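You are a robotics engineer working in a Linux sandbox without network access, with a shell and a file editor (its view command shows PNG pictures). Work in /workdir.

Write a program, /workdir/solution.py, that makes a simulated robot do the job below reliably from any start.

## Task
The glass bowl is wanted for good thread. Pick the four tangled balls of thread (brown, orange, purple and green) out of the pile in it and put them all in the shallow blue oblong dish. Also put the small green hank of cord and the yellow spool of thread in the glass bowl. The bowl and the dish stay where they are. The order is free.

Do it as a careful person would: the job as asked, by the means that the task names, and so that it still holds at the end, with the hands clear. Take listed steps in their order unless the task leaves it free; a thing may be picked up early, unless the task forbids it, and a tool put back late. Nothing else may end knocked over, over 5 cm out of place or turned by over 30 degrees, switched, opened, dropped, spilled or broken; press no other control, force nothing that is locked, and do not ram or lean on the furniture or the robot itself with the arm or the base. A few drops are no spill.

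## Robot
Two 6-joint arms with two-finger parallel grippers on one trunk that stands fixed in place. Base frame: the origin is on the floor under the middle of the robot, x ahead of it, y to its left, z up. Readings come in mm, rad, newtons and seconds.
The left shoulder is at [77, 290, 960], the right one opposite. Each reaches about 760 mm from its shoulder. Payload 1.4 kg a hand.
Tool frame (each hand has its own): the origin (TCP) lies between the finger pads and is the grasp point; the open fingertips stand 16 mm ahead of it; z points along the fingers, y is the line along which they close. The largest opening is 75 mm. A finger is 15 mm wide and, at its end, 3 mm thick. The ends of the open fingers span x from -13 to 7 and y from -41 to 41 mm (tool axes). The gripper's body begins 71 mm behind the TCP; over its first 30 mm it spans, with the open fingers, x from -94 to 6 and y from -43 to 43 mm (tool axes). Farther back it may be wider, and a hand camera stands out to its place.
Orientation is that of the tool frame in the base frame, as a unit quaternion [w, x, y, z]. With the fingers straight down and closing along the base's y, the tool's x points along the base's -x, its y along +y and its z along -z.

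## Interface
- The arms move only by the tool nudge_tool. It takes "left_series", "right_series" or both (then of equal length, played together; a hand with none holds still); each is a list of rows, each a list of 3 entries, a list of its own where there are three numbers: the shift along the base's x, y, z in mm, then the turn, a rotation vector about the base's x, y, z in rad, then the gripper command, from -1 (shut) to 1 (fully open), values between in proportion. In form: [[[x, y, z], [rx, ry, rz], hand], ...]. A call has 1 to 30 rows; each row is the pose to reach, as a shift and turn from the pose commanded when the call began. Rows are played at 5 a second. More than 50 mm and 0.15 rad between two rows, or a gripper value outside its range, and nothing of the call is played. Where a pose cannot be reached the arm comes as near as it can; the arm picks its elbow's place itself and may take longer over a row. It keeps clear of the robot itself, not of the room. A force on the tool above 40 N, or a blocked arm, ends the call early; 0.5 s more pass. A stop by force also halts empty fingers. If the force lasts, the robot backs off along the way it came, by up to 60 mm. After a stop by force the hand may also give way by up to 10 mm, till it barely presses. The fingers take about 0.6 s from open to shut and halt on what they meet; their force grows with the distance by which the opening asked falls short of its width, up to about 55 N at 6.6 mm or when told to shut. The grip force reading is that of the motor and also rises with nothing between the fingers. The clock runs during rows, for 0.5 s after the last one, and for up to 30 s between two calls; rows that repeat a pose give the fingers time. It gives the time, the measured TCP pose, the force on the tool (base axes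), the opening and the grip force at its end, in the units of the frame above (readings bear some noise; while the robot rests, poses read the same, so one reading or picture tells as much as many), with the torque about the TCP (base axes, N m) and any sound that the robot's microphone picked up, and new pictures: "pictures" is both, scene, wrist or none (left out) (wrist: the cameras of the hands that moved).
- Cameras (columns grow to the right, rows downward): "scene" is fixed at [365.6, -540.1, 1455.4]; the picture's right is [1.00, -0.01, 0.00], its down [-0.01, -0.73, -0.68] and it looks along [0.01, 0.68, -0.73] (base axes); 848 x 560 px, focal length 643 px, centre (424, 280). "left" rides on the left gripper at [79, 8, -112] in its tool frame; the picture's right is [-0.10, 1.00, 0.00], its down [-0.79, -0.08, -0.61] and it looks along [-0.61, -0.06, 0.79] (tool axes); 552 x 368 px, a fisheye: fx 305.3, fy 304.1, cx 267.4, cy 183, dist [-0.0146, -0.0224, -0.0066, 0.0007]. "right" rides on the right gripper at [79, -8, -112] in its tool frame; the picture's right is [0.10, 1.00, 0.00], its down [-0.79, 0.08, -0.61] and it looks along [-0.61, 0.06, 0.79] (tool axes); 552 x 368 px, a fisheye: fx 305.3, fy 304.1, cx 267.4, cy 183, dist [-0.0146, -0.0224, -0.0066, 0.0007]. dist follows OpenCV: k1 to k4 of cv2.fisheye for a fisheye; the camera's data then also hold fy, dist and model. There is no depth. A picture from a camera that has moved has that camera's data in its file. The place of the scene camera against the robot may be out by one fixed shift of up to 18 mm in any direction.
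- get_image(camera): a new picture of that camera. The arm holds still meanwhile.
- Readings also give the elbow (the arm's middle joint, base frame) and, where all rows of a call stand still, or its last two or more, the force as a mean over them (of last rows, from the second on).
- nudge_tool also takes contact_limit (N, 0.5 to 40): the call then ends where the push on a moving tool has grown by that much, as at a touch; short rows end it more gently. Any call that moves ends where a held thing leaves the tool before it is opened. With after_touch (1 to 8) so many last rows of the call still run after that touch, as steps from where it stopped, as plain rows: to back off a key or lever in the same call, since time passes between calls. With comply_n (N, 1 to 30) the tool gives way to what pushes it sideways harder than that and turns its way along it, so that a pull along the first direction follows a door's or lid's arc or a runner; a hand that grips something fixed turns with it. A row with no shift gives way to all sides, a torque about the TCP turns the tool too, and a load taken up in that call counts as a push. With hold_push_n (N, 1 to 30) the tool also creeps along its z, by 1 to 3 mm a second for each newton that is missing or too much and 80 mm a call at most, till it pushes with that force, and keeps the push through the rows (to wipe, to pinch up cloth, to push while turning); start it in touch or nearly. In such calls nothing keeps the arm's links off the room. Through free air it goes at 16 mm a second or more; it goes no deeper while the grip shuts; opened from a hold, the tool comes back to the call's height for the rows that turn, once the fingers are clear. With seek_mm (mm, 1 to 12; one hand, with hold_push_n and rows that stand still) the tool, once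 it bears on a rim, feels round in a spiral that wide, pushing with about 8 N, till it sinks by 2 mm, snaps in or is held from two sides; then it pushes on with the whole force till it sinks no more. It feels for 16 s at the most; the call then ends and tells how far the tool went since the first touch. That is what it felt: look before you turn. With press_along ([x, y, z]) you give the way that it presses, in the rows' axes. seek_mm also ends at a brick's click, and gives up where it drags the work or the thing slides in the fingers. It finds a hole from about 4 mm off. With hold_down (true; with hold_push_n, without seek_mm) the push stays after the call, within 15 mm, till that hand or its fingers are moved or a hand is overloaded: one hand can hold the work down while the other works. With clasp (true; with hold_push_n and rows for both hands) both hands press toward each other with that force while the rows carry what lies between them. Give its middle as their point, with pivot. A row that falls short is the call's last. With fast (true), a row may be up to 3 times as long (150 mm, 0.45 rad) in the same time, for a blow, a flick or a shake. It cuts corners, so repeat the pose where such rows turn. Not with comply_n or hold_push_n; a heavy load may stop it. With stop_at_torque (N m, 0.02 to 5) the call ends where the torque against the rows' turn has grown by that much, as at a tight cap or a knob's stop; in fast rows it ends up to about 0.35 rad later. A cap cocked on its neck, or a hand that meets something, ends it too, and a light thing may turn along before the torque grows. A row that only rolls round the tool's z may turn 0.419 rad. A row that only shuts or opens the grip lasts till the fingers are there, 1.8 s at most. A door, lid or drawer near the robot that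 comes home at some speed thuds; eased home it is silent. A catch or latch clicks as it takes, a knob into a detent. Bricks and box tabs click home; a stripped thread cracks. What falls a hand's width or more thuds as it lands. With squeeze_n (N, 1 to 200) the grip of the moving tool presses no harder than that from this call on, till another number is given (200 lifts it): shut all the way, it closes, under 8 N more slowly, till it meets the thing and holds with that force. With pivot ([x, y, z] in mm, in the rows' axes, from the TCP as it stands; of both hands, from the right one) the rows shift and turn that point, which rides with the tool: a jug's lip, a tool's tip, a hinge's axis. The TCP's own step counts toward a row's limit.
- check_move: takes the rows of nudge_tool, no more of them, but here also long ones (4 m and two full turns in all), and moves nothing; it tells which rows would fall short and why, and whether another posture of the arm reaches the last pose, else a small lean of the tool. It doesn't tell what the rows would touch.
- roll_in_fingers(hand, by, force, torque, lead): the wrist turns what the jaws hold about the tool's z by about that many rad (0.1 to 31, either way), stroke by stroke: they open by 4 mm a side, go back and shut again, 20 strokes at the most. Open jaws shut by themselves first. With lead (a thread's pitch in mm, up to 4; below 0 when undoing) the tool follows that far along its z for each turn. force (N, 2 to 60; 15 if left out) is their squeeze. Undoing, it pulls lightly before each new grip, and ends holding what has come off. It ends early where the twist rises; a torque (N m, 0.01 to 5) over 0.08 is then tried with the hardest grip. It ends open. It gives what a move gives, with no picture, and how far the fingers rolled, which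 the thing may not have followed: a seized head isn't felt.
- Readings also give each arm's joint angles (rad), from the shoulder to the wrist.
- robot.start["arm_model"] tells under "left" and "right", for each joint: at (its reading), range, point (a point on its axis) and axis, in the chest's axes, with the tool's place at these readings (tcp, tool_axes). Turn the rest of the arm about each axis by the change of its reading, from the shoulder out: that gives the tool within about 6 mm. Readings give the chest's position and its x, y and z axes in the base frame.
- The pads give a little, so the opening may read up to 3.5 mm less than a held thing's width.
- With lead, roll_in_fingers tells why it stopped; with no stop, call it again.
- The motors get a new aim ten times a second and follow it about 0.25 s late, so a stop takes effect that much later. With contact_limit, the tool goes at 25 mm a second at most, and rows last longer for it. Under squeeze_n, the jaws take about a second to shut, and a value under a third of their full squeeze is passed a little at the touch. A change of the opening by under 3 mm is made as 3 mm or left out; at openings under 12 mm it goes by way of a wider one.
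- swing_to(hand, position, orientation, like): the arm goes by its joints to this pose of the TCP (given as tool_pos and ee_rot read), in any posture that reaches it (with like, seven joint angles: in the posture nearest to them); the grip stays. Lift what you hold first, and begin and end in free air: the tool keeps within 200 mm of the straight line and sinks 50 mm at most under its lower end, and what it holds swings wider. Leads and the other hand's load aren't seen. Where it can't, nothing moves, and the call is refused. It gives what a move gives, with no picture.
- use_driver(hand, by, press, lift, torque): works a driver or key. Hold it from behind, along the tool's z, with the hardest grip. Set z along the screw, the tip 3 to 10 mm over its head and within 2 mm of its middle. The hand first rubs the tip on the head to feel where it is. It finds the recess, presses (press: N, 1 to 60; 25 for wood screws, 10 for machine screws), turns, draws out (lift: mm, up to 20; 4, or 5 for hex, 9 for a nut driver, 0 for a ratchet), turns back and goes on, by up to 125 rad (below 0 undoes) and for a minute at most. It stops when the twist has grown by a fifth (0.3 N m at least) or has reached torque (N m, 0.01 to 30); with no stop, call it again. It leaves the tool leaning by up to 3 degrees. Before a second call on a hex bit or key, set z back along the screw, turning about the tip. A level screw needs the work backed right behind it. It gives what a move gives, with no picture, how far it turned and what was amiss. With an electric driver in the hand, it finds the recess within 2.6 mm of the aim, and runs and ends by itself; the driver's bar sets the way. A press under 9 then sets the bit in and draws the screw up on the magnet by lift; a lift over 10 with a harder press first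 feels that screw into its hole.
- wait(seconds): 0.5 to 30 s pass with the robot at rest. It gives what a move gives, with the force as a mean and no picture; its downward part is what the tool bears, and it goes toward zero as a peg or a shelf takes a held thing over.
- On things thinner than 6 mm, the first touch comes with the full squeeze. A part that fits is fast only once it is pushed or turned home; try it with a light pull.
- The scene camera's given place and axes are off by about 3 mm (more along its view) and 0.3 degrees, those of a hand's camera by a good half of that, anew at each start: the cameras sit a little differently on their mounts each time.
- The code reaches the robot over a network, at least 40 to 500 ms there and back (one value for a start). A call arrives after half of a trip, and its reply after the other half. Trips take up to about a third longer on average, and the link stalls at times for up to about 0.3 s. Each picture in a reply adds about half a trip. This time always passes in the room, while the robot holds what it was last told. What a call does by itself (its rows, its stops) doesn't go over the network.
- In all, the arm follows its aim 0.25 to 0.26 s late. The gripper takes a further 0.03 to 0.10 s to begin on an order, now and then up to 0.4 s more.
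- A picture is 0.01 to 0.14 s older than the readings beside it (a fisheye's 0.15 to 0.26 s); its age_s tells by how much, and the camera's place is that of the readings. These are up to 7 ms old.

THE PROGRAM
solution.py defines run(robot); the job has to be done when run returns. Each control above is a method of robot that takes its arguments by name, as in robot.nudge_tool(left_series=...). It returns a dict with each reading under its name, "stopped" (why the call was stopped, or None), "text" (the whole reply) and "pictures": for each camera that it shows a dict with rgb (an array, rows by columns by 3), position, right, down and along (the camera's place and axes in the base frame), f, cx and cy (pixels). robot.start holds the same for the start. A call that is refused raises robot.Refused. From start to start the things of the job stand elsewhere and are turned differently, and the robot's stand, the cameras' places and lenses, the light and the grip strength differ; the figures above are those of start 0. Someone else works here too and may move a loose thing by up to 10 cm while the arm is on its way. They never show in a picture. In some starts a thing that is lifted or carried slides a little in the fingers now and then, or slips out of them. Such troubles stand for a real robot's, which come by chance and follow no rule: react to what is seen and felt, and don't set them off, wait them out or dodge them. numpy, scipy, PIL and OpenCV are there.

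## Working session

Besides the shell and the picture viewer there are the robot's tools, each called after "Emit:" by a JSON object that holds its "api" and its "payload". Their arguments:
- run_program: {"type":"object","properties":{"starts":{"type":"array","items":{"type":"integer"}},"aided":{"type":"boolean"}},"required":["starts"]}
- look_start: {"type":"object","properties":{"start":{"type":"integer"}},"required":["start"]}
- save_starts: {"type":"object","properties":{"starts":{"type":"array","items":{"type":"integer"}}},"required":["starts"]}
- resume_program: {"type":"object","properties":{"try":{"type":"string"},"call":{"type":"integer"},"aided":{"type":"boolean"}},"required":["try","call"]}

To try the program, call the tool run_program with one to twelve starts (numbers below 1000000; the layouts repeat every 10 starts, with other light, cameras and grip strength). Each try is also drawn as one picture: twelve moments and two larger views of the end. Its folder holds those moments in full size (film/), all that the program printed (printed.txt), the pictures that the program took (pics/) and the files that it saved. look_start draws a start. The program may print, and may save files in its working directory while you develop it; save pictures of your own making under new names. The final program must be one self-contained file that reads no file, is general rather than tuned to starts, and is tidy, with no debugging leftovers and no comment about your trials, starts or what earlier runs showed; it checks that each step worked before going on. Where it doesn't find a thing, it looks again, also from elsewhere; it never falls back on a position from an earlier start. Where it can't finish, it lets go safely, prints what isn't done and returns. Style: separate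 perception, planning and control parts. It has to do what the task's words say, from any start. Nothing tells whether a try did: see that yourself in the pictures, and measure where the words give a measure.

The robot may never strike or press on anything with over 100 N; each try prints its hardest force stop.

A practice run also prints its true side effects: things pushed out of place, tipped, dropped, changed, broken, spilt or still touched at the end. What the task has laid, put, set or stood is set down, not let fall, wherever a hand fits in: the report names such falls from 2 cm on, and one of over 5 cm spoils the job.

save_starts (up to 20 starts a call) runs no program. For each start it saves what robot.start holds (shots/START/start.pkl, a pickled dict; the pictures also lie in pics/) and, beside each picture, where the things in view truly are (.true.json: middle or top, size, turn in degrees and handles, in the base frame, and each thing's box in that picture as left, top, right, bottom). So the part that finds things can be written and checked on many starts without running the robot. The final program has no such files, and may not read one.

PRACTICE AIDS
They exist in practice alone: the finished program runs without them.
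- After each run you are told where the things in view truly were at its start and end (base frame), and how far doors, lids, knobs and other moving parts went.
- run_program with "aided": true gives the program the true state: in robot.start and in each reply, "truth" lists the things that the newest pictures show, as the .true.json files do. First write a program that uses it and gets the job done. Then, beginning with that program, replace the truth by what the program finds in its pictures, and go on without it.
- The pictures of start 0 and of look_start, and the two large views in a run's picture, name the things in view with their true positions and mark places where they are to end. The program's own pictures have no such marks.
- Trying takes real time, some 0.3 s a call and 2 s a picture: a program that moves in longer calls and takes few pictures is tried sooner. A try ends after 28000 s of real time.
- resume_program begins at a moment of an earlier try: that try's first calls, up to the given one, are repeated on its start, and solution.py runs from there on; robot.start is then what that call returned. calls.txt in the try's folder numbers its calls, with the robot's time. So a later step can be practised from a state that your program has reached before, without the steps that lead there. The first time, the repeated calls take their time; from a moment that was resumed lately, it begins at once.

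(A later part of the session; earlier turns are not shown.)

```bash
cd /workdir; ls runs/006_start2 | head; cat runs/006_start2/printed.txt | head -40; sed -n 1,110p runs/006_start2/trace.txt | cut -c1-190
```

```text
calls.txt
film
film.png
pics
printed.txt
solution.py
trace.txt
Setback: the fingers did not get the brown ball
Setback: the fingers did not get the brown ball
Setback: the brown ball is not where it was
Setback: the fingers did not get the purple ball
Setback: the fingers did not get the orange ball
Setback: the fingers did not get the purple ball
Setback: the fingers did not get the brown ball
Setback: the fingers did not get the purple ball
Setback: the fingers did not get the purple ball
Setback: the fingers did not get the orange ball
Setback: the fingers did not get the brown ball
Setback: the fingers did not get the orange ball
Setback: the orange ball is not where it was set down
Setback: the purple ball is not where it was set down
Setback: the fingers did not get the brown ball
Setback: the fingers did not get the brown ball
Not done: the brown ball is not in the dish
  32.5 #16 survey: desk 743.9 marks 185 views 7 cpu 7.1 off [-2.6  0.2  1.9]
  32.5 #16     bowl (array([517.4,  50.2, 743.9]), '', '', 'err[  0.   0. -26.]')
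  32.5 #16     dish (array([ 468.7, -142.9,  743.9]), '', '0.85', 'err[ 1.3 -4.1 -8. ]')
  32.5 #16     laptop (array([728.5, -74.1, 743.9]), '', '0.84', 'err[ 6.1  0.7 -8. ]')
  32.5 #16     brown ball (array([516.3,  55.7, 804.1]), '', '0.51', 'err[-2.   1.6  4.2]')
  32.5 #16     orange ball (array([516.1,  25.6, 772.5]), '', '0.71', 'err[-1.2 -0.6  3.6]')
  32.5 #16     purple ball (array([542.6,  63.2, 769.2]), '', '0.43', 'err[4.3 1.  0.3]')
  32.5 #16     green ball (array([495.8,  62.5, 772.5]), '', '0.66', 'err[-0.5  0.3  3.6]')
  32.5 #16     hank (array([523.3, 169.4, 752. ]), array([-0.9,  0.4,  0.3]), '0.51', 'err[ 1.9 -1.7 -2.9]')
  32.5 #16     spool (array([443.6, 174.1, 770.2]), array([0., 0., 1.]), '0.63', 'err[ 1.3  1.  -1.7]')
  46.8 #18   register True [0.2 0.8 2.4] [1.  0.7 0.1]
  46.8 #18   follow brown ball True [-0.1 -1.9  0. ] 0.65/0.96 err[-2.1 -0.4  4.2]
  46.8 #18   follow orange ball True [-5.7 -1.   0. ] 0.99/0.99 err[-6.9 -1.6  3.6]
  46.8 #18   follow green ball True [-1.9 -2.   0. ] 0.86/0.92 err[-2.5 -1.6  3.6]
  46.8 #18 GRIP brown ball right cost 3.2 op 65 at [513.6  52.3 803. ] tilt 38 slope 0 roll -5 lee 67 in tool [-3. -0.  1.]
  50.1 #19   move right z84 miss [-1.2 -0.5  3.1] turn 0.4 F [-0.7  0.3  1.7] op 65.0
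  50.1 #20   register True [-0.6  1.7  0.9] [0.3 0.2 0.2]
  50.1 #20   follow brown ball True [-0.4  0.7  0. ] 0.66/0.97 err[-2.6  0.3  4.2]
  52.4 #21   move right z59 miss [-2.3 -2.5 -4.6] turn 0.5 F [-0.6 -0.3  1.9] op 65.0
  58.0 #22   fingers 0.0 -> 19.2 force 15.2 shift [ 2.2  0.2 -0.7]
  59.7 #23   move right z68 miss [-2.5 -2.1 -8.2] turn 1.1 F [-0.4 -0.2 -2.2] op 19.2
  59.7 #24   register True [ 0.4 -0.7 -1. ] [-0.   0.1  0.1]
  59.7 #24   hold brown ball [-7.2  0.  -2.5] -> None
  61.3 #25   move right z61 miss [-1.9 -0.5  0.5] turn 0.6 F [-2.7 -2.8  0.3] op 19.2
  62.8 #26   fingers 65.0 -> 65.6 force 0.1 shift [0.2 0.2 0.2]
  62.8 #26 SETBACK the fingers did not get the brown ball
  64.8 #27   move right z120 miss [3.5 0.6 3. ] turn 0.4 F [-1.3 -1.8 -2.6] op 65.6
  72.0 #31   register True [0.2 0.3 0.8] [-0.2 -0.1 -0.1]
  75.3 #33   register True [-0.1  0.4  0.7] [ 0.  -0.3  0. ]
  80.4 #35   register True [-0.1 -0.   0.4] [-0.1  0.  -0.1]
  87.0 #38   register True [-0.1 -0.1  0.6] [ 0.1 -0.  -0.2]
  91.0 #40   register True [0.9 0.5 0.5] [-0.   0.1 -0.1]
  96.1 #42   register True [-0.9  0.4  0.5] [0.  0.2 0. ]
  96.1 #42 survey: desk 743.9 marks 185 views 7 cpu 6.8 off [-2.6  0.2  1.9]
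  96.1 #42     bowl (array([517.8,  49.8, 743.9]), '', '', 'err[  0.5  -0.3 -26. ]')
  96.1 #42     dish (array([ 467.5, -142.1,  743.9]), '', '0.83', 'err[ 0.1 -3.2 -8. ]')
  96.1 #42     laptop (array([725.9, -75.6, 743.9]), '', '0.83', 'err[ 3.5 -0.7 -8. ]')
  96.1 #42     brown ball (array([517.1,  46.6, 796.6]), '', '0.56', 'err[0.7 1.5 1.7]')
  96.1 #42     orange ball (array([510.6,  18.6, 773. ]), '', '0.68', 'err[-1.8  0.4  3.1]')
  96.1 #42     purple ball (array([541.1,  64.5, 770.8]), '', '0.69', 'err[2.8 0.4 1.9]')
  96.1 #42     green ball (array([491.3,  54.7, 774.7]), '', '0.69', 'err[-0.1 -0.5  5.8]')
  96.1 #42     hank (array([522.5, 169.7, 753.2]), array([-0.9,  0.4,  0.3]), '0.36', 'err[ 1.2 -1.5 -1.7]')
  96.1 #42     spool (array([443.7, 174.2, 770.5]), array([0., 0., 1.]), '0.64', 'err[ 1.3  1.  -1.4]')
 111.1 #45   register True [-0.7 -0.8  0.8] [ 0.3  0.1 -0.2]
 111.1 #45   follow brown ball True [0.9 1.7 0. ] 0.76/0.91 err[1.6 3.2 1.7]
 111.1 #45   follow purple ball True [-0.2  0.2  0. ] 0.95/0.81 err[2.6 0.6 1.9]
 111.1 #45   follow green ball True [-1.7  1.2  0. ] 0.89/0.86 err[-1.8  0.8  5.8]
 111.1 #45 GRIP brown ball left cost 9.6 op 55 at [513.7  51.8 801.9] tilt 23 slope 0 roll -12 lee 53 in tool [-3. -0.  7.]
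 114.0 #46   move left z83 miss [ 1.  -1.1  2.2] turn 0.4 F [-1.  -0.2  1.3] op 55.0
 114.0 #47   register True [ 0.3 -0.1  0.4] [-0.   0.1 -0.3]
 114.0 #47   follow brown ball True [0.  0.9 0. ] 0.82/0.90 err[1.6 4.1 1.7]
 115.6 #48   move left z81 miss [ 0.5 -0.1 -0.4] turn 0.1 F [-0.4  0.2  0.5] op 55.0
 117.5 #49   move left z58 miss [-0.3 -0.4 -0.4] turn 0.3 F [-0.9  0.7  2.6] op 55.0
 122.7 #50   fingers 0.0 -> 21.1 force 14.0 shift [-1.7  0.3 -4.2]
 124.5 #51   move left z67 miss [ 1.1 -0.6 -2.2] turn 0.1 F [ 0.3 -0.4 -2.7] op 20.8
 124.5 #52   register True [-1.  -1.  -0.5] [ 0.1  0.1 -0.1]
 124.5 #52   hold brown ball [-6.1  0.   3.3] -> None
 126.0 #53   move left z60 miss [ 1.4 -2.1  6. ] turn 0.3 F [ 3.9 -2.1 -0.2] op 20.8
 128.2 #54   fingers 55.0 -> 54.7 force 0.1 shift [-0.7 -0.6 -0.4]
 128.2 #54 SETBACK the fingers did not get the brown ball
 130.2 #55   move left z120 miss [-0.6  0.8 -4. ] turn 0.3 F [ 0.4  0.2 -1.8] op 54.7
 133.7 #56   move left z256 miss [ 3.8 -0.6 11.5] turn 1.3 F [ 2.3 -0.7  1.2] op 74.6
 136.6 #59   register True [-0.3 -0.5 -0.8] [-0.1 -0.3  0.1]
 139.9 #61   register True [0.9 0.1 0.5] [-0.1  0.4 -0. ]
 145.0 #63   register True [-0.1 -0.8  0.2] [0.3 0.1 0. ]
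 151.8 #66   register True [1.3 0.8 0.5] [-0.2 -0.  -0. ]
 155.6 #68   register True [ 0.7 -0.6 -0.5] [-0.1 -0.   0.1]
 160.7 #70   register True [-0.5  1.   0.6] [-0.3  0.1  0. ]
 160.7 #70 survey: desk 743.9 marks 185 views 7 cpu 6.9 off [-2.6  0.2  1.9]
 160.7 #70     bowl (array([517. ,  50.5, 743.9]), '', '', 'err[ -0.3   0.4 -26. ]')
 160.7 #70     dish (array([ 469.4, -143.1,  743.9]), '', '0.83', 'err[ 2.  -4.3 -8. ]')
 160.7 #70     laptop (array([729.6, -74. , 743.9]), '', '0.81', 'err[ 7.3  0.8 -8. ]')
 160.7 #70     brown ball (array([520.7,  46.4, 787.8]), '', '0.62', 'err[-0.6 -0.8  2.8]')
 160.7 #70     orange ball (array([510.9,  17.3, 774.7]), '', '0.79', 'err[-1.5  0.2  4.7]')
 160.7 #70     purple ball (array([545.4,  68.3, 772.3]), '', '0.70', 'err[3.  0.1 3.4]')
 160.7 #70     green ball (array([489.3,  55.3, 773.7]), '', '0.79', 'err[-0.1  0.2  3.8]')
 160.7 #70     hank (array([523.6, 169.4, 752.5]), array([-0.9,  0.4,  0.3]), '0.56', 'err[ 2.2 -1.8 -2.4]')
 160.7 #70     spool (array([443.6, 174.1, 770.5]), array([0., 0., 1.]), '0.61', 'err[ 1.2  1.  -1.4]')
 177.1 #72   register True [ 1.3 -0.5 -0.1] [ 0.2 -0.3  0.1]
 177.1 #72   follow green ball True [-0.  -0.3  0. ] 0.90/0.92 err[-0.1 -0.1  3.8]
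 177.1 #72   follow brown ball True [-1.4  7.7  0. ] 0.82/0.77 err[-2.   7.   2.8]
 177.1 #72   follow orange ball True [-4.2 -1.   0. ] 0.82/0.85 err[-5.7 -0.9  4.7]
 177.1 #72 GRIP green ball right cost 18.5 op 47 at [482.9  59.7 781.2] tilt 31 slope 6 roll -59 lee 38 in tool [-3. -3. 10.]
 180.5 #73   move right z62 miss [-0.3  1.3  2.4] turn 0.3 F [-0.6 -1.4  1.4] op 47.4
 180.5 #74   register True [-0.4 -0.4  0.9] [ 0.2 -0.2  0.2]
 180.5 #74   follow green ball True [4.5 0.7 0. ] 0.75/0.80 err[4.4 0.6 3.8]
 182.1 #75   move right z60 miss [ 0.7 -0.7 -1.6] turn 0.1 F [-5.6 -5.8  0.4] op 47.4
 184.0 #76   move right z37 miss [-1.   1.5  1.8] turn 0.3 F [ 0.4 -0.9  1.8] op 47.4
 188.8 #77   fingers 0.0 -> 19.5 force 14.8 shift [ 0.2 -1.  -3.5]
 190.5 #78   move right z50 miss [-2.  -0.7 -5.5] turn 0.7 F [ 3.   3.1 -2.9] op 19.5
 190.5 #79   register True [ 1.7 -2.5 -1.5] [-0.1 -0.  -0.2]
 190.5 #79   hold green ball [-4.6  0.   9. ] -> (array([-9.9,  0. ,  7. ]), 'turn', array([0., 0., 0.]), '0.34/0.35')
 190.5 #79 release green ball right cost 2.2 op 34 at [ 481.4 -176.9  772.2] tilt 0 slope 0 roll -40 lee 59
 192.9 #80   move right z96 miss [-0.3  0.1  0.5] turn 0.4 F [ 0.4 -0.7 -2.8] op 19.5
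 196.9 #81   move right z96 miss [ 1.5  1.3 10.3] turn 1.0 F [-7.6 -1.  -0.5] op 19.5
 196.9 #82   register True [-0.3  1.1  0.9] [-0.2 -0.1  0.2]
 196.9 #83   hold green ball [-9.9  0.   7. ] -> (array([-1.6, -0.1, 11.7]), 'turn', array([-0.,  0.,  0.]), '0.68/0.52')
 196.9 #83   follow dish True [-1.5  2.7  0. ] err[ 0.5 -1.7 -8. ]
 196.9 #83 release green ball right cost 1.9 op 34 at [ 447.1 -179.2  776.9] tilt 0 slope 0 roll -31 lee 88
 200.2 #84   move right z49 miss [2.5 0.5 2.6] turn 0.5 F [-0.9  0.8  1.4] op 18.9
 201.6 #85   move right z47 miss [-1.6  0.1 -2.7] turn 0.4 F [-0.4 -0.7  2. ] op 18.9
 203.2 #86   move right z33 miss [-3.7 -1.3  2.2] turn 0.4 F [-4.2 -2.2  3.4] op 18.9
 205.6 #87   fingers 33.5 -> 33.9 force 0.0 shift [-0.2 -0.4  0.8]
 207.5 #88   move right z90 miss [-2.1  0.1 -8.6] turn 0.6 F [ 0.1 -0.2 -2. ] op 33.9
 209.1 #90   register True [ 0.4 -2.5 -1. ] [-0.  -0.2 -0.3]
 209.1 #90   follow green ball True [-7.9  0.8  0. ] 0.96/0.96 err[-0.5 -0.5  1.6]
 216.3 #92   register True [-0.2 -0.2 -0.3] [ 0.1 -0.  -0.2]
 216.3 #92   follow brown ball False [0. 0. 0.] -0.84/0.32 err[-24.  -13.   18.8]
 216.3 #92 SETBACK the brown ball is not where it was
 223.5 #96   register True [ 0.3 -0.9 -0.6] [ 0.1 -0.  -0. ]
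```

View /workdir/start0/pics/000_scene.png

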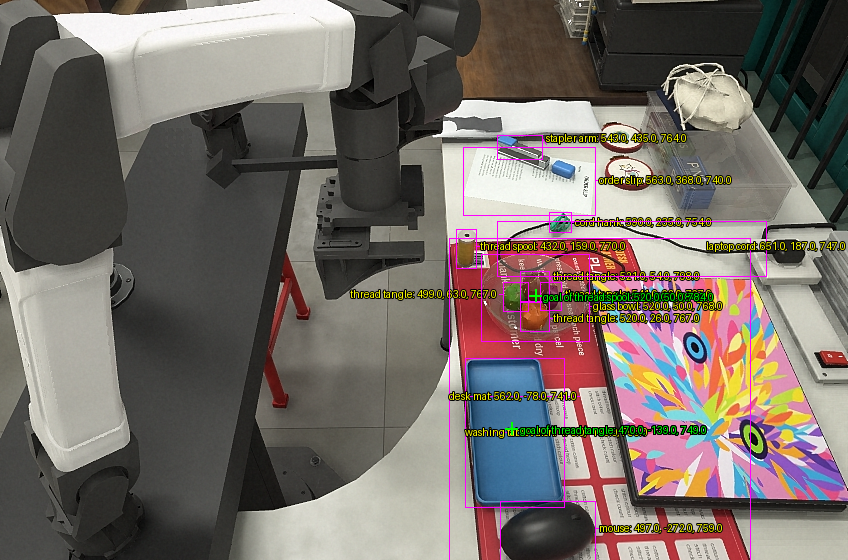

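```bash
cd /workdir; sed -n '110,$p' runs/006_start2/trace.txt | grep -v "register True" | grep -v "array(\[.*'err" | cut -c1-170 | head -230
```

```text
 247.5 #106   move right z143 miss [ -1.3   1.1 -10.1] turn 1.0 F [ 5.7  2.3 -0.3] op 74.9
 247.5 #107 survey: desk 743.9 marks 185 views 7 cpu 6.9 off [-2.6  0.2  1.9]
 262.7 #109   follow purple ball True [ 0.6 -1.9  0. ] 0.99/0.98 err[ 2.  -0.8  2. ]
 262.7 #109   follow brown ball True [-1.5 -2.1  0. ] 0.40/0.96 err[0.9 0.6 3.7]
 262.7 #109   follow orange ball True [-3.4 -1.1  0. ] 0.94/0.94 err[-3.4 -0.9  3.5]
 262.7 #109 GRIP purple ball right cost 11.2 op 47 at [539.3  62.8 773.7] tilt 45 slope 0 roll -4 lee 72 in tool [-3. -0.  7.]
 266.4 #110   move right z55 miss [-2.4  2.6  3.4] turn 0.6 F [-0.1 -0.6  1.6] op 48.0
 266.4 #111   follow purple ball True [-4.8 -2.3  0. ] 0.98/0.92 err[-2.8 -3.1  2. ]
 267.9 #112   move right z54 miss [-0.7 -0.4 -2.1] turn 0.4 F [ 2.3  2.3 -0.2] op 48.0
 269.9 #113   move right z30 miss [-0.8 -0.5 -0.9] turn 0.2 F [2.1 2.6 0.7] op 48.0
 274.9 #114   fingers 0.0 -> 19.5 force 15.0 shift [-0.2  0.1 -1.1]
 276.7 #115   move right z42 miss [ 0.3 -0.8 -4.6] turn 0.2 F [ 1.7  0.5 -2.8] op 19.5
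 276.7 #116   hold purple ball [-5.3  0.   6.3] -> None
 278.2 #117   move right z32 miss [-2.2  0.7  5. ] turn 0.4 F [-3.6 -3.   1.4] op 19.5
 279.6 #118   fingers 47.0 -> 47.4 force 0.0 shift [ 0.4 -0.5 -0.8]
 279.6 #118 SETBACK the fingers did not get the purple ball
 281.9 #119   move right z120 miss [ 2.2 -0.5 -3.6] turn 0.2 F [-2.6 -1.9 -2.6] op 47.4
 314.6 #134 survey: desk 743.9 marks 185 views 7 cpu 7.8 off [-2.6  0.2  1.9]
 328.8 #136   follow orange ball True [0.6 1.  0. ] 0.88/0.80 err[0.9 1.4 4.4]
 328.8 #136   follow brown ball True [-0.2  0.2  0. ] 0.23/0.96 err[2.4 2.8 3.5]
 328.8 #136   follow purple ball True [-0.6 -0.3  0. ] 0.87/0.87 err[ 2.  -0.3  1.3]
 328.8 #136 GRIP orange ball right cost 14.3 op 47 at [512.2  13.5 777.8] tilt 30 slope 0 roll 47 lee 38 in tool [-3.  0.  7.]
 332.3 #137   move right z59 miss [0.5 4.2 5.1] turn 1.2 F [0.7 0.5 2.2] op 48.0
 332.3 #138   follow orange ball True [ 0.1 -2.   0. ] 0.96/0.70 err[ 1.1 -0.7  4.4]
 333.9 #139   move right z59 miss [-0.7  0.2 -3.7] turn 0.3 F [-0.6  0.3  1.4] op 48.0
 335.8 #140   move right z34 miss [ 0.1  0.3 -0.3] turn 0.4 F [-2.9 -2.1  1.7] op 48.0
 339.6 #141   fingers 0.0 -> 21.1 force 14.3 shift [ 0.2  0.  -2.3]
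 341.1 #142   move right z45 miss [-3.4 -1.8 -9.8] turn 1.1 F [ 3.8  2.7 -2.1] op 21.1
 341.1 #143   hold orange ball [-3.9  0.   4.6] -> None
 342.7 #144   move right z36 miss [-2.3 -0.5  0.6] turn 0.3 F [ 5.8  3.1 -1.4] op 20.5
 344.1 #145   fingers 47.0 -> 46.7 force 0.0 shift [ 0.2 -0.   0.1]
 344.1 #145 SETBACK the fingers did not get the orange ball
 346.4 #146   move right z120 miss [ 0.7 -2.2  0.8] turn 0.3 F [-0.7  0.7 -2. ] op 46.7
 377.3 #161 survey: desk 743.9 marks 185 views 7 cpu 7.8 off [-2.6  0.2  1.9]
 393.6 #163   follow purple ball True [ 0.7 -2.   0. ] 1.00/0.99 err[ 1.8 -1.4  1.6]
 393.6 #163   follow brown ball True [-0.9 -1.3  0. ] 0.47/0.96 err[1.1 1.2 3.1]
 393.6 #163   follow orange ball True [-1.  -0.1  0. ] 0.99/0.94 err[-1.8  0.   3.5]
 393.6 #163 GRIP purple ball right cost 15.4 op 47 at [539.5  60.1 776.5] tilt 38 slope -6 roll -2 lee 42 in tool [-3. -0. 10.]
 397.3 #164   move right z58 miss [-0.2  0.7  4.7] turn 0.2 F [0.6 0.2 1.7] op 48.0
 397.3 #165   follow purple ball True [-1.1 -1.5  0. ] 1.00/0.99 err[ 0.7 -2.8  1.6]
 398.8 #166   move right z58 miss [-1.2 -1.5 -3.5] turn 0.5 F [ 2.7  2.7 -0.5] op 48.0
 400.8 #167   move right z33 miss [-3.8 -1.8 -4.2] turn 0.9 F [-5.2 -4.5  0.9] op 48.0
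 404.3 #168   fingers 0.0 -> 20.2 force 15.1 shift [2.8 1.4 1.9]
 405.9 #169   move right z44 miss [-2.4 -1.1 -6.9] turn 0.8 F [ 3.1  2.3 -2.7] op 19.8
 405.9 #170   hold purple ball [-5.2  0.   8.9] -> None
 407.4 #171   move right z35 miss [-0.9 -1.   2.7] turn 0.1 F [-4.4 -3.4  0.7] op 19.8
 409.2 #172   fingers 47.0 -> 46.7 force 0.0 shift [-0.4  0.6  0.1]
 409.2 #172 SETBACK the fingers did not get the purple ball
 411.5 #173   move right z120 miss [ 2.8  0.7 -3.2] turn 0.1 F [-0.9 -0.4 -2. ] op 46.7
 415.7 #174   move right z256 miss [ 1.7 -0.3  8. ] turn 1.2 F [ 0.5  1.6 -1.3] op 74.6
 444.0 #188 survey: desk 743.9 marks 185 views 7 cpu 7.0 off [-2.6  0.2  1.9]
 459.3 #190   follow brown ball True [0.5 0.  0. ] 0.17/0.95 err[3.  2.1 4.2]
 459.3 #190   follow orange ball True [-6.2  0.4  0. ] 0.94/0.93 err[-6.6  1.   3.9]
 459.3 #190   follow purple ball True [ 0.3 -1.2  0. ] 0.94/0.99 err[ 2.6 -0.6  1.5]
 459.3 #190 GRIP brown ball right cost 28.0 op 47 at [479.9  57.5 782.5] tilt 23 slope 6 roll -58 lee 26 in tool [-3. -3. 10.]
 463.0 #191   move right z64 miss [0.9 0.9 2.9] turn 0.5 F [-0.4  1.1  0.2] op 47.7
 463.0 #192   follow brown ball True [-0.8  0.   0. ] 0.63/0.96 err[2.2 2.1 4.2]
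 465.4 #193   move right z39 miss [0.6 1.7 1.4] turn 0.5 F [-2.1 -0.9  1.2] op 47.7
 469.7 #194   fingers 0.0 -> 19.5 force 15.5 shift [-1.  -0.5 -4.6]
 471.5 #195   move right z49 miss [-0.  -1.6 -2.6] turn 0.1 F [-0.7  0.1 -2.4] op 19.5
 471.5 #196   hold brown ball [-5.   0.   7.3] -> None
 473.1 #197   move right z41 miss [0.7 1.3 5.2] turn 0.4 F [0.9 1.1 0.8] op 19.5
 474.4 #198   fingers 47.0 -> 47.4 force 0.1 shift [-0.5 -0.8 -1.3]
 474.4 #198 SETBACK the fingers did not get the brown ball
 476.8 #199   move right z120 miss [ 2.   0.6 -1.9] turn 0.2 F [-3.8 -3.1 -1. ] op 47.4
 509.0 #214 survey: desk 743.9 marks 185 views 7 cpu 7.4 off [-2.6  0.2  1.9]
 525.0 #216   follow purple ball True [-0.  -1.7  0. ] 0.99/1.00 err[ 2.4 -1.   1.5]
 525.0 #216   follow brown ball True [-0.6 -0.9  0. ] 0.91/0.88 err[ 2.4 -0.4  2.7]
 525.0 #216   follow orange ball True [-5.7 -1.2  0. ] 0.96/0.98 err[-6.2 -0.9  3.9]
 525.0 #216 GRIP purple ball right cost 16.4 op 47 at [541.5  59.4 777.4] tilt 32 slope 12 roll -26 lee 27 in tool [-3. -0. 10.]
 528.5 #217   move right z58 miss [1.1 2.5 3.8] turn 0.8 F [-1.5 -0.8  1.4] op 48.0
 528.5 #218   follow purple ball True [-0.6  0.   0. ] 0.98/0.99 err[ 1.8 -1.   1.5]
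 530.1 #219   move right z58 miss [-1.8  0.1 -2.3] turn 0.2 F [-2.3 -1.2  1.2] op 48.0
 532.0 #220   move right z33 miss [ 0.  -2.1  0.2] turn 0.4 F [-0.8 -1.1  1.9] op 48.0
 536.9 #221   fingers 0.0 -> 20.8 force 15.2 shift [-0.5 -1.  -3.7]
 538.5 #222   move right z44 miss [-0.  -0.8 -5.1] turn 0.0 F [ 2.9  2.7 -1.7] op 20.8
 538.5 #223   hold purple ball [-5.3  0.   8. ] -> None
 540.0 #224   move right z35 miss [-1.7 -1.3  0. ] turn 0.4 F [-1.  -1.9  0. ] op 20.8
 541.4 #225   fingers 47.0 -> 46.7 force 0.0 shift [-0.3  0.3 -0.1]
 541.4 #225 SETBACK the fingers did not get the purple ball
 543.7 #226   move right z120 miss [ 1.8 -1.9  0.9] turn 0.4 F [-0.5 -0.6 -1.6] op 46.7
 575.3 #241 survey: desk 743.9 marks 185 views 7 cpu 7.8 off [-2.6  0.2  1.9]
 590.9 #243   follow purple ball True [ 0.5 -0.7  0. ] 0.99/0.95 err[ 2.3 -0.3  1.6]
 590.9 #243   follow brown ball True [ 0.8 -1.   0. ] 0.82/0.94 err[3.9 0.6 2.3]
 590.9 #243   follow orange ball True [-2.7 -0.7  0. ] 0.94/0.89 err[-3.8 -0.4  4.7]
 590.9 #243 GRIP purple ball right cost 20.4 op 47 at [542.4  54.3 776.4] tilt 41 slope -18 roll 3 lee 38 in tool [-3.  0. 10.]
 594.9 #244   move right z57 miss [-0.7  1.4  5.6] turn 0.5 F [ 0.7 -0.4  1.9] op 48.0
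 594.9 #245   follow purple ball True [-1.9 -1.3  0. ] 1.00/0.94 err[ 0.5 -1.6  1.6]
 596.4 #246   move right z58 miss [-0.3 -1.7 -1.8] turn 0.4 F [0.6 0.9 1.4] op 48.0
 598.4 #247   move right z32 miss [-2.8 -0.4 -2.3] turn 0.7 F [-0.9 -2.1  1.7] op 48.0
 601.4 #248   fingers 0.0 -> 20.8 force 10.9 shift [ 0.8  0.3 -1.9]
 603.0 #249   move right z42 miss [-2.3 -2.9 -8.4] turn 1.1 F [ 0.8  0.9 -1.8] op 19.2
 603.0 #250   hold purple ball [-6.7  0.   8.1] -> None
 604.5 #251   move right z34 miss [-0.5  1.1  4.2] turn 0.2 F [-3.8 -3.   0.7] op 19.2
 606.4 #252   fingers 47.0 -> 47.4 force 0.1 shift [0.1 1.6 0.6]
 606.4 #252 SETBACK the fingers did not get the purple ball
 608.8 #253   move right z120 miss [ 2.4 -0.2 -2.9] turn 0.1 F [-0.2 -1.1 -2. ] op 47.4
 612.9 #254   move right z256 miss [ 5.1  1.7 11.7] turn 1.5 F [1.4 0.5 1.4] op 74.9
 640.6 #268 survey: desk 743.9 marks 185 views 7 cpu 6.8 off [-2.6  0.2  1.9]
 658.0 #271   follow orange ball True [-0.   1.5  0. ] 0.87/0.75 err[-0.8  2.   4.3]
 658.0 #271   follow brown ball True [ 2.6 -1.2  0. ] 0.77/0.84 err[5.4 0.5 2.7]
 658.0 #271   follow purple ball True [ 0.4 -0.3  0. ] 0.96/0.95 err[2.5 0.6 1.8]
 658.0 #271 GRIP orange ball left cost 17.6 op 47 at [509.   27.6 781. ] tilt 31 slope -6 roll -28 lee 59 in tool [-3. -3. 10.]
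 661.6 #272   move left z62 miss [ 2.3 -1.3  3.8] turn 0.8 F [ 0.3 -0.3  2.2] op 46.7
 661.6 #273   follow orange ball True [-0.   1.9  0. ] 0.62/0.64 err[-0.8  3.9  4.3]
 663.2 #274   move left z60 miss [ 0.  -0.1 -1. ] turn 0.3 F [-1.4 -0.3  0.8] op 46.7
 665.1 #275   move left z37 miss [0.1 0.2 0.2] turn 0.3 F [-0.7  0.2  2.7] op 46.7
 669.3 #276   fingers 0.0 -> 21.1 force 14.0 shift [-0.6  0.9 -2.8]
 670.8 #277   move left z48 miss [-0.6  0.5 -5.9] turn 0.7 F [ 0.1  0.4 -2.6] op 21.1
 670.8 #278   hold orange ball [-5.3  0.   8.3] -> None
 672.4 #279   move left z39 miss [ 2.  -0.7  4.3] turn 0.5 F [ 4.2 -2.6 -0.4] op 21.1
 674.1 #280   fingers 47.0 -> 47.0 force 0.0 shift [-0.5 -0.5 -0.3]
 674.1 #280 SETBACK the fingers did not get the orange ball
 676.5 #281   move left z120 miss [ 2.6 -0.9  3.6] turn 0.7 F [-0.4 -0.3 -1.9] op 47.0
 680.2 #282   move left z256 miss [ 3.1 -2.5  8.7] turn 1.5 F [ 2.8 -0.4  0.7] op 74.9
 708.7 #296 survey: desk 743.9 marks 185 views 7 cpu 8.1 off [-2.6  0.2  1.9]
 727.3 #299   follow brown ball True [ 0.8 -0.2  0. ] 0.62/0.79 err[4.1 1.9 2.4]
 727.3 #299   follow orange ball True [-3.5  0.5  0. ] 0.89/0.90 err[-3.4  0.3  3.7]
 727.3 #299   follow purple ball True [ 0.2 -1.1  0. ] 0.96/0.95 err[ 2.4 -0.6  1.8]
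 727.3 #299 GRIP brown ball left cost 17.9 op 47 at [489.8  56.5 775.1] tilt 23 slope -18 roll -3 lee 45 in tool [-3. -3.  7.]
 731.5 #300   move left z56 miss [-2.8 -2.8 -3.8] turn 0.8 F [-3.5  1.4  1.7] op 48.0
 731.5 #301   follow brown ball True [-0.3 -1.1  0. ] 0.53/0.88 err[3.8 0.8 2.4]
 733.0 #302   move left z48 miss [ 2.4 -1.6  2.8] turn 0.2 F [-0.9  0.5  0.1] op 48.0
 734.4 #303   move left z46 miss [ 0.7  0.7 -1.3] turn 0.2 F [ 2.5 -1.2  0.9] op 48.0
 735.9 #304   move left z31 miss [-3.7 -0.4  0.8] turn 0.8 F [-4.6  2.1  5.2] op 48.0
 740.5 #305   fingers 0.0 -> 22.1 force 15.0 shift [ 1.5 -2.  -2. ]
 742.0 #306   move left z44 miss [-4.2  2.7 -9.9] turn 0.7 F [ 3.6 -1.5 -1.7] op 22.1
 742.0 #307   hold brown ball [-4.3  0.   5.2] -> None
 743.6 #308   move left z33 miss [-0.6  1.4  2.3] turn 0.4 F [-6.3  2.8  0.5] op 22.1
 745.8 #309   fingers 47.0 -> 47.0 force 0.0 shift [ 0.1 -0.   0.3]
 745.8 #309 SETBACK the fingers did not get the brown ball
 748.1 #310   move left z120 miss [ 2.1  0.3 -2.1] turn 0.2 F [ 7.7 -2.9 -0.2] op 47.0
 773.3 #322   move right z148 miss [-2.5  1.2 -8.5] turn 1.1 F [1.3 1.3 0.5] op 74.9
 778.6 #325 survey: desk 743.9 marks 185 views 7 cpu 6.5 off [-2.6  0.2  1.9]
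 796.2 #328   follow orange ball True [1.8 0.2 0. ] 0.76/0.83 err[ 0.3 -0.6  3.4]
 796.2 #328   follow brown ball True [-0.6  0.6  0. ] 0.76/0.93 err[2.4 2.8 2.2]
 796.2 #328   follow purple ball True [0.1 1.2 0. ] 0.95/0.98 err[2.4 1.5 1.8]
 796.2 #328 GRIP orange ball left cost 14.7 op 47 at [516.8  24.3 781. ] tilt 19 slope 12 roll -69 lee 43 in tool [-3. -0. 10.]
 799.7 #329   move left z62 miss [ 3.6 -2.1  2. ] turn 0.6 F [ 0.8 -0.1  1.7] op 48.0
 799.7 #330   follow orange ball True [0.6 2.  0. ] 0.78/0.79 err[0.8 1.5 3.4]
 801.2 #331   move left z58 miss [-1.9  2.7 -7. ] turn 1.0 F [ 2.9 -2.4  0.6] op 48.0
 802.6 #332   move left z47 miss [-0.9 -0.6 -1.2] turn 0.1 F [0.1 0.1 0.8] op 48.0
 804.1 #333   move left z37 miss [-0.3  0.5 -0.5] turn 0.4 F [-1.7  0.6  2.3] op 48.0
 808.3 #334   fingers 0.0 -> 20.8 force 14.9 shift [ 0.3  0.5 -3. ]
 809.8 #335   move left z48 miss [ -5.4   3.9 -11. ] turn 1.8 F [ 0.2 -0.2 -2.3] op 20.8
 809.8 #336   hold orange ball [-4.8  0.   7. ] -> None
 811.5 #337   move left z39 miss [-0.8 -1.   0.1] turn 0.1 F [ 3.1 -1.9 -0.5] op 20.8
 812.9 #338   fingers 47.0 -> 46.7 force 0.1 shift [ 0.7 -0.3  0.3]
 812.9 #338 SETBACK the fingers did not get the orange ball
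 815.2 #339   move left z120 miss [ 3.  -1.3  3.1] turn 0.5 F [-0.5  0.6 -2. ] op 46.7
 847.4 #353   move right z127 miss [-3.2 -2.2 -9.2] turn 1.0 F [8.2 4.6 1. ] op 74.9
 847.4 #354 survey: desk 743.9 marks 185 views 7 cpu 6.6 off [-2.6  0.2  1.9]
 858.7 #356   follow orange ball True [ 0.9 -3.7  0. ] 1.00/0.99 err[-0.3 -2.6  4.3]
 858.7 #356   follow brown ball True [-2.3 -2.2  0. ] 0.73/0.83 err[0.  0.8 2.5]
 858.7 #356   follow purple ball True [-1.  -1.7  0. ] 0.97/0.89 err[ 0.6 -1.1  1.6]
 858.7 #356 GRIP orange ball right cost 20.6 op 47 at [517.   10.1 779.1] tilt 19 slope -12 roll 47 lee 30 in tool [-3. -0.  7.]
 861.8 #357   move right z60 miss [1.  1.5 6.2] turn 0.8 F [-0.6  0.9  2.2] op 48.0
 861.8 #358   follow orange ball True [ 0.4 -0.4  0. ] 1.00/0.99 err[ 0.1 -3.1  4.3]
 864.1 #359   move right z35 miss [ 0.1 -0.7 -2.4] turn 0.4 F [-0.4 -0.3  2. ] op 48.0
 867.4 #360   fingers 0.0 -> 21.4 force 14.1 shift [-0.1 -0.1 -2.1]
 869.0 #361   move right z45 miss [-0.6  0.6 -3.6] turn 0.6 F [ 3.5  3.3 -1.7] op 20.8
 869.0 #362   hold orange ball [-4.9  0.   2.9] -> (array([-3.1, -0. ,  4.6]), 'turn', array([-0., -0., -0.]), '0.19/0.43')
 869.0 #362 release orange ball right cost 3.2 op 35 at [ 445.4 -104.7  770. ] tilt 0 slope 0 roll -13 lee 57
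 871.4 #363   move right z91 miss [-1.8 -2.6 -3.2] turn 0.2 F [ 0.9  0.3 -2.3] op 20.8
 874.9 #364   move right z91 miss [ 3.5  3.  13.3] turn 1.2 F [ 6.8  3.8 -0.7] op 20.8
 874.9 #366   hold orange ball [-3.1 -0.   4.6] -> (array([-2.8,  0.1,  4.8]), 'turn', array([-0., -0.,  0.]), '0.74/0.41')
 874.9 #366   follow dish True [1.  2.4 0. ] err[ 2.5 -1.7 -8. ]
 874.9 #366 release orange ball right cost 2.5 op 35 at [ 446.8 -102.3  770.2] tilt 0 slope 0 roll -13 lee 55
 878.1 #367   move right z42 miss [ 0.5 -1.6  2.8] turn 0.6 F [-1.4 -0.4  2.5] op 20.8
 879.9 #368   move right z26 miss [-0.6  0.6  5.4] turn 0.4 F [-3.7 -2.2  4.3] op 20.8
 881.2 #369   move right z26 miss [ 0.2 -0.4  5.2] turn 0.3 F [-0.9  1.2  6.2] op 20.8
 882.8 #370   fingers 34.8 -> 34.6 force 0.1 shift [ 3.1  1.8 -6.4]
 884.9 #371   move right z90 miss [-2.4 -0.7 -7.4] turn 1.0 F [ 3.2  0.6 -1. ] op 34.9
 886.5 #373   follow orange ball False [0. 0. 0.] -1.00/0.97 err[12.4 77.7  4.7]
 886.5 #373 SETBACK the orange ball is not where it was set down
 889.8 #374 SOUND None ['heard: thud']
 905.6 #382   move left z256 miss [ -0.5   0.4 -10.5] turn 0.7 F [ 1.7 -0.9  1.1] op 74.9
 918.1 #388 survey: desk 743.9 marks 185 views 7 cpu 6.0 off [-2.6  0.2  1.9]
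 932.5 #390   follow purple ball True [ 1.  -2.2  0. ] 0.97/0.99 err[ 2.4 -1.4  1.3]
 932.5 #390   follow brown ball True [ 0.8 -2.4  0. ] 0.76/0.96 err[2.6 1.8 2.1]
 932.5 #390 GRIP purple ball right cost 15.0 op 47 at [545.2  51.3 773.8] tilt 41 slope 18 roll -56 lee 55 in tool [-3.  3.  7.]
 936.1 #391   move right z55 miss [0.7 0.2 2.1] turn 0.6 F [0.4 0.1 1.5] op 47.7
 936.1 #392   follow purple ball True [-2.   2.1  0. ] 0.95/0.90 err[0.4 0.7 1.3]
 937.6 #393   move right z53 miss [-1.3 -1.3 -3.9] turn 0.6 F [-4.9 -4.2  2.6] op 47.7
 939.4 #394   move right z30 miss [ 0.6 -0.1  0.9] turn 0.3 F [-1.4 -0.9  2.6] op 47.7
 942.4 #395   fingers 0.0 -> 21.8 force 11.1 shift [ 0.8 -0.4 -2.2]
 943.9 #396   move right z43 miss [ -4.   -2.2 -10.3] turn 1.3 F [ 1.3 -0.1 -2.6] op 20.2
 943.9 #397   hold purple ball [-2.6  0.   5.1] -> (array([-1.2,  0. ,  6.2]), 'turn', array([-0.,  0.,  0.]), '0.52/0.23')
 943.9 #397 release purple ball right cost 2.7 op 34 at [ 487.2 -180.3  771.5] tilt 0 slope 0 roll -12 lee 45
 946.5 #398   move right z93 miss [-0.4  0.4  1.2] turn 0.3 F [-0.3  0.4 -2.2] op 20.2
 951.1 #399   move right z93 miss [1.  1.9 8.3] turn 1.0 F [-6.6 -1.3  0. ] op 20.2
 951.1 #401   hold purple ball [-1.2  0.   6.2] -> (array([ 0. , -0. ,  6.6]), 'turn', array([-0., -0., -0.]), '0.88/0.54')
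 951.1 #401   follow dish True [-0.   1.5  0. ] err[ 0.9 -1.  -8. ]
 951.1 #401 release purple ball right cost 2.3 op 34 at [ 488.1 -178.8  771.9] tilt 0 slope 0 roll -12 lee 43
 954.0 #402   move right z44 miss [1.8 0.8 3.3] turn 0.6 F [-0.7  0.9  0.9] op 20.2
 955.8 #403   move right z28 miss [-1.2  1.3  2.6] turn 0.5 F [-1.1 -0.8  2.5] op 20.2
 957.1 #404   move right z28 miss [-0.9  0.1  2.3] turn 0.2 F [-3.2  0.   3.4] op 20.2
 959.1 #405   fingers 34.2 -> 34.2 force 1.2 shift [-0.3  0.7  0.8]
 961.1 #406   move right z90 miss [ -0.6  -2.1 -11.3] turn 1.0 F [ 0.1  0.3 -1.6] op 34.2
 962.6 #408   follow purple ball False [0. 0. 0.] -0.51/0.98 err[49.9  1.1  1.7]
 962.6 #408 SETBACK the purple ball is not where it was set down
 993.2 #423 survey: desk 743.9 marks 185 views 7 cpu 8.1 off [-2.6  0.2  1.9]
1007.5 #425   follow brown ball True [ 0.2 -0.7  0. ] 0.73/0.88 err[1.9 2.5 1.8]
1007.5 #425 GRIP brown ball right cost 15.5 op 47 at [487.8  57.6 774.9] tilt 25 slope 12 roll -38 lee 45 in tool [-3.  0.  7.]
1012.0 #426   move right z56 miss [0.9 1.9 4.6] turn 0.6 F [ 0.4 -0.9  1.7] op 47.7
1012.0 #427   follow brown ball True [-0.4 -0.6  0. ] 0.63/0.93 err[1.5 1.9 1.8]
1013.6 #428   move right z56 miss [ 0.8 -0.  -0.9] turn 0.2 F [ 1.4 -0.3  1.4] op 47.7
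1015.5 #429   move right z31 miss [-1.1 -0.4 -2.5] turn 0.3 F [ 0.4 -0.1  2.3] op 47.7
1019.9 #430   fingers 0.0 -> 19.8 force 15.2 shift [ 1.3  1.6 -0.3]
1021.6 #431   move right z42 miss [-4.3 -2.9 -9.5] turn 1.5 F [ 0.2  0.3 -1.7] op 19.8
1021.6 #432   hold brown ball [-3.9  0.   4.2] -> None
1023.2 #433   move right z33 miss [ 0.6 -1.   1.2] turn 0.3 F [ 4.   3.1 -1.2] op 19.8
1025.0 #434   fingers 47.0 -> 46.7 force 0.0 shift [-1.  -0.3 -0.6]
1025.0 #434 SETBACK the fingers did not get the brown ball
1027.4 #435   move right z120 miss [ 2.6 -0.2 -0.9] turn 0.4 F [ 0.2  0.4 -2.5] op 46.7
1031.3 #436   move right z256 miss [-0.3  0.  10.4] turn 1.2 F [-0.3  0.7 -2.3] op 74.6
1059.7 #450 survey: desk 743.9 marks 185 views 7 cpu 9.0 off [-2.6  0.2  1.9]
1074.5 #452   follow brown ball True [ 0.3 -0.8  0. ] 0.79/0.86 err[2.4 1.8 1.7]
1074.5 #452 GRIP brown ball right cost 19.0 op 47 at [488.2  48.4 776.9] tilt 25 slope 12 roll -17 lee 44 in tool [-3.  3. 10.]
1077.9 #453   move right z58 miss [-2.3  1.4  2.9] turn 0.7 F [-0.8  0.2  1.8] op 48.0
1077.9 #454   follow brown ball True [-0.3 -0.4  0. ] 0.67/0.94 err[2.1 1.4 1.7]
1079.5 #455   move right z56 miss [-2.2 -0.3 -6.1] turn 0.4 F [-6.3 -3.3  0.4] op 48.0
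1081.3 #456   move right z33 miss [ 0.2 -0.5 -0.6] turn 0.4 F [-2.1 -1.   1.4] op 48.0
1085.8 #457   fingers 0.0 -> 20.5 force 14.4 shift [-0.5  0.2 -1.9]
1087.6 #458   move right z45 miss [-0.2 -1.  -5.6] turn 0.7 F [-0.4  0.1 -1.9] op 20.2
1087.6 #459   hold brown ball [-4.3  0.   7.9] -> None
1089.1 #460   move right z35 miss [0.6 1.  3.1] turn 0.3 F [ 4.2  3.1 -1.4] op 20.2
1090.5 #461   fingers 47.0 -> 47.4 force 0.1 shift [-0.2  0.2 -0. ]
1090.5 #461 SETBACK the fingers did not get the brown ball
1092.9 #462   move right z120 miss [2.7 0.8 0.6] turn 0.6 F [ 1.1  1.2 -1.8] op 47.4
```

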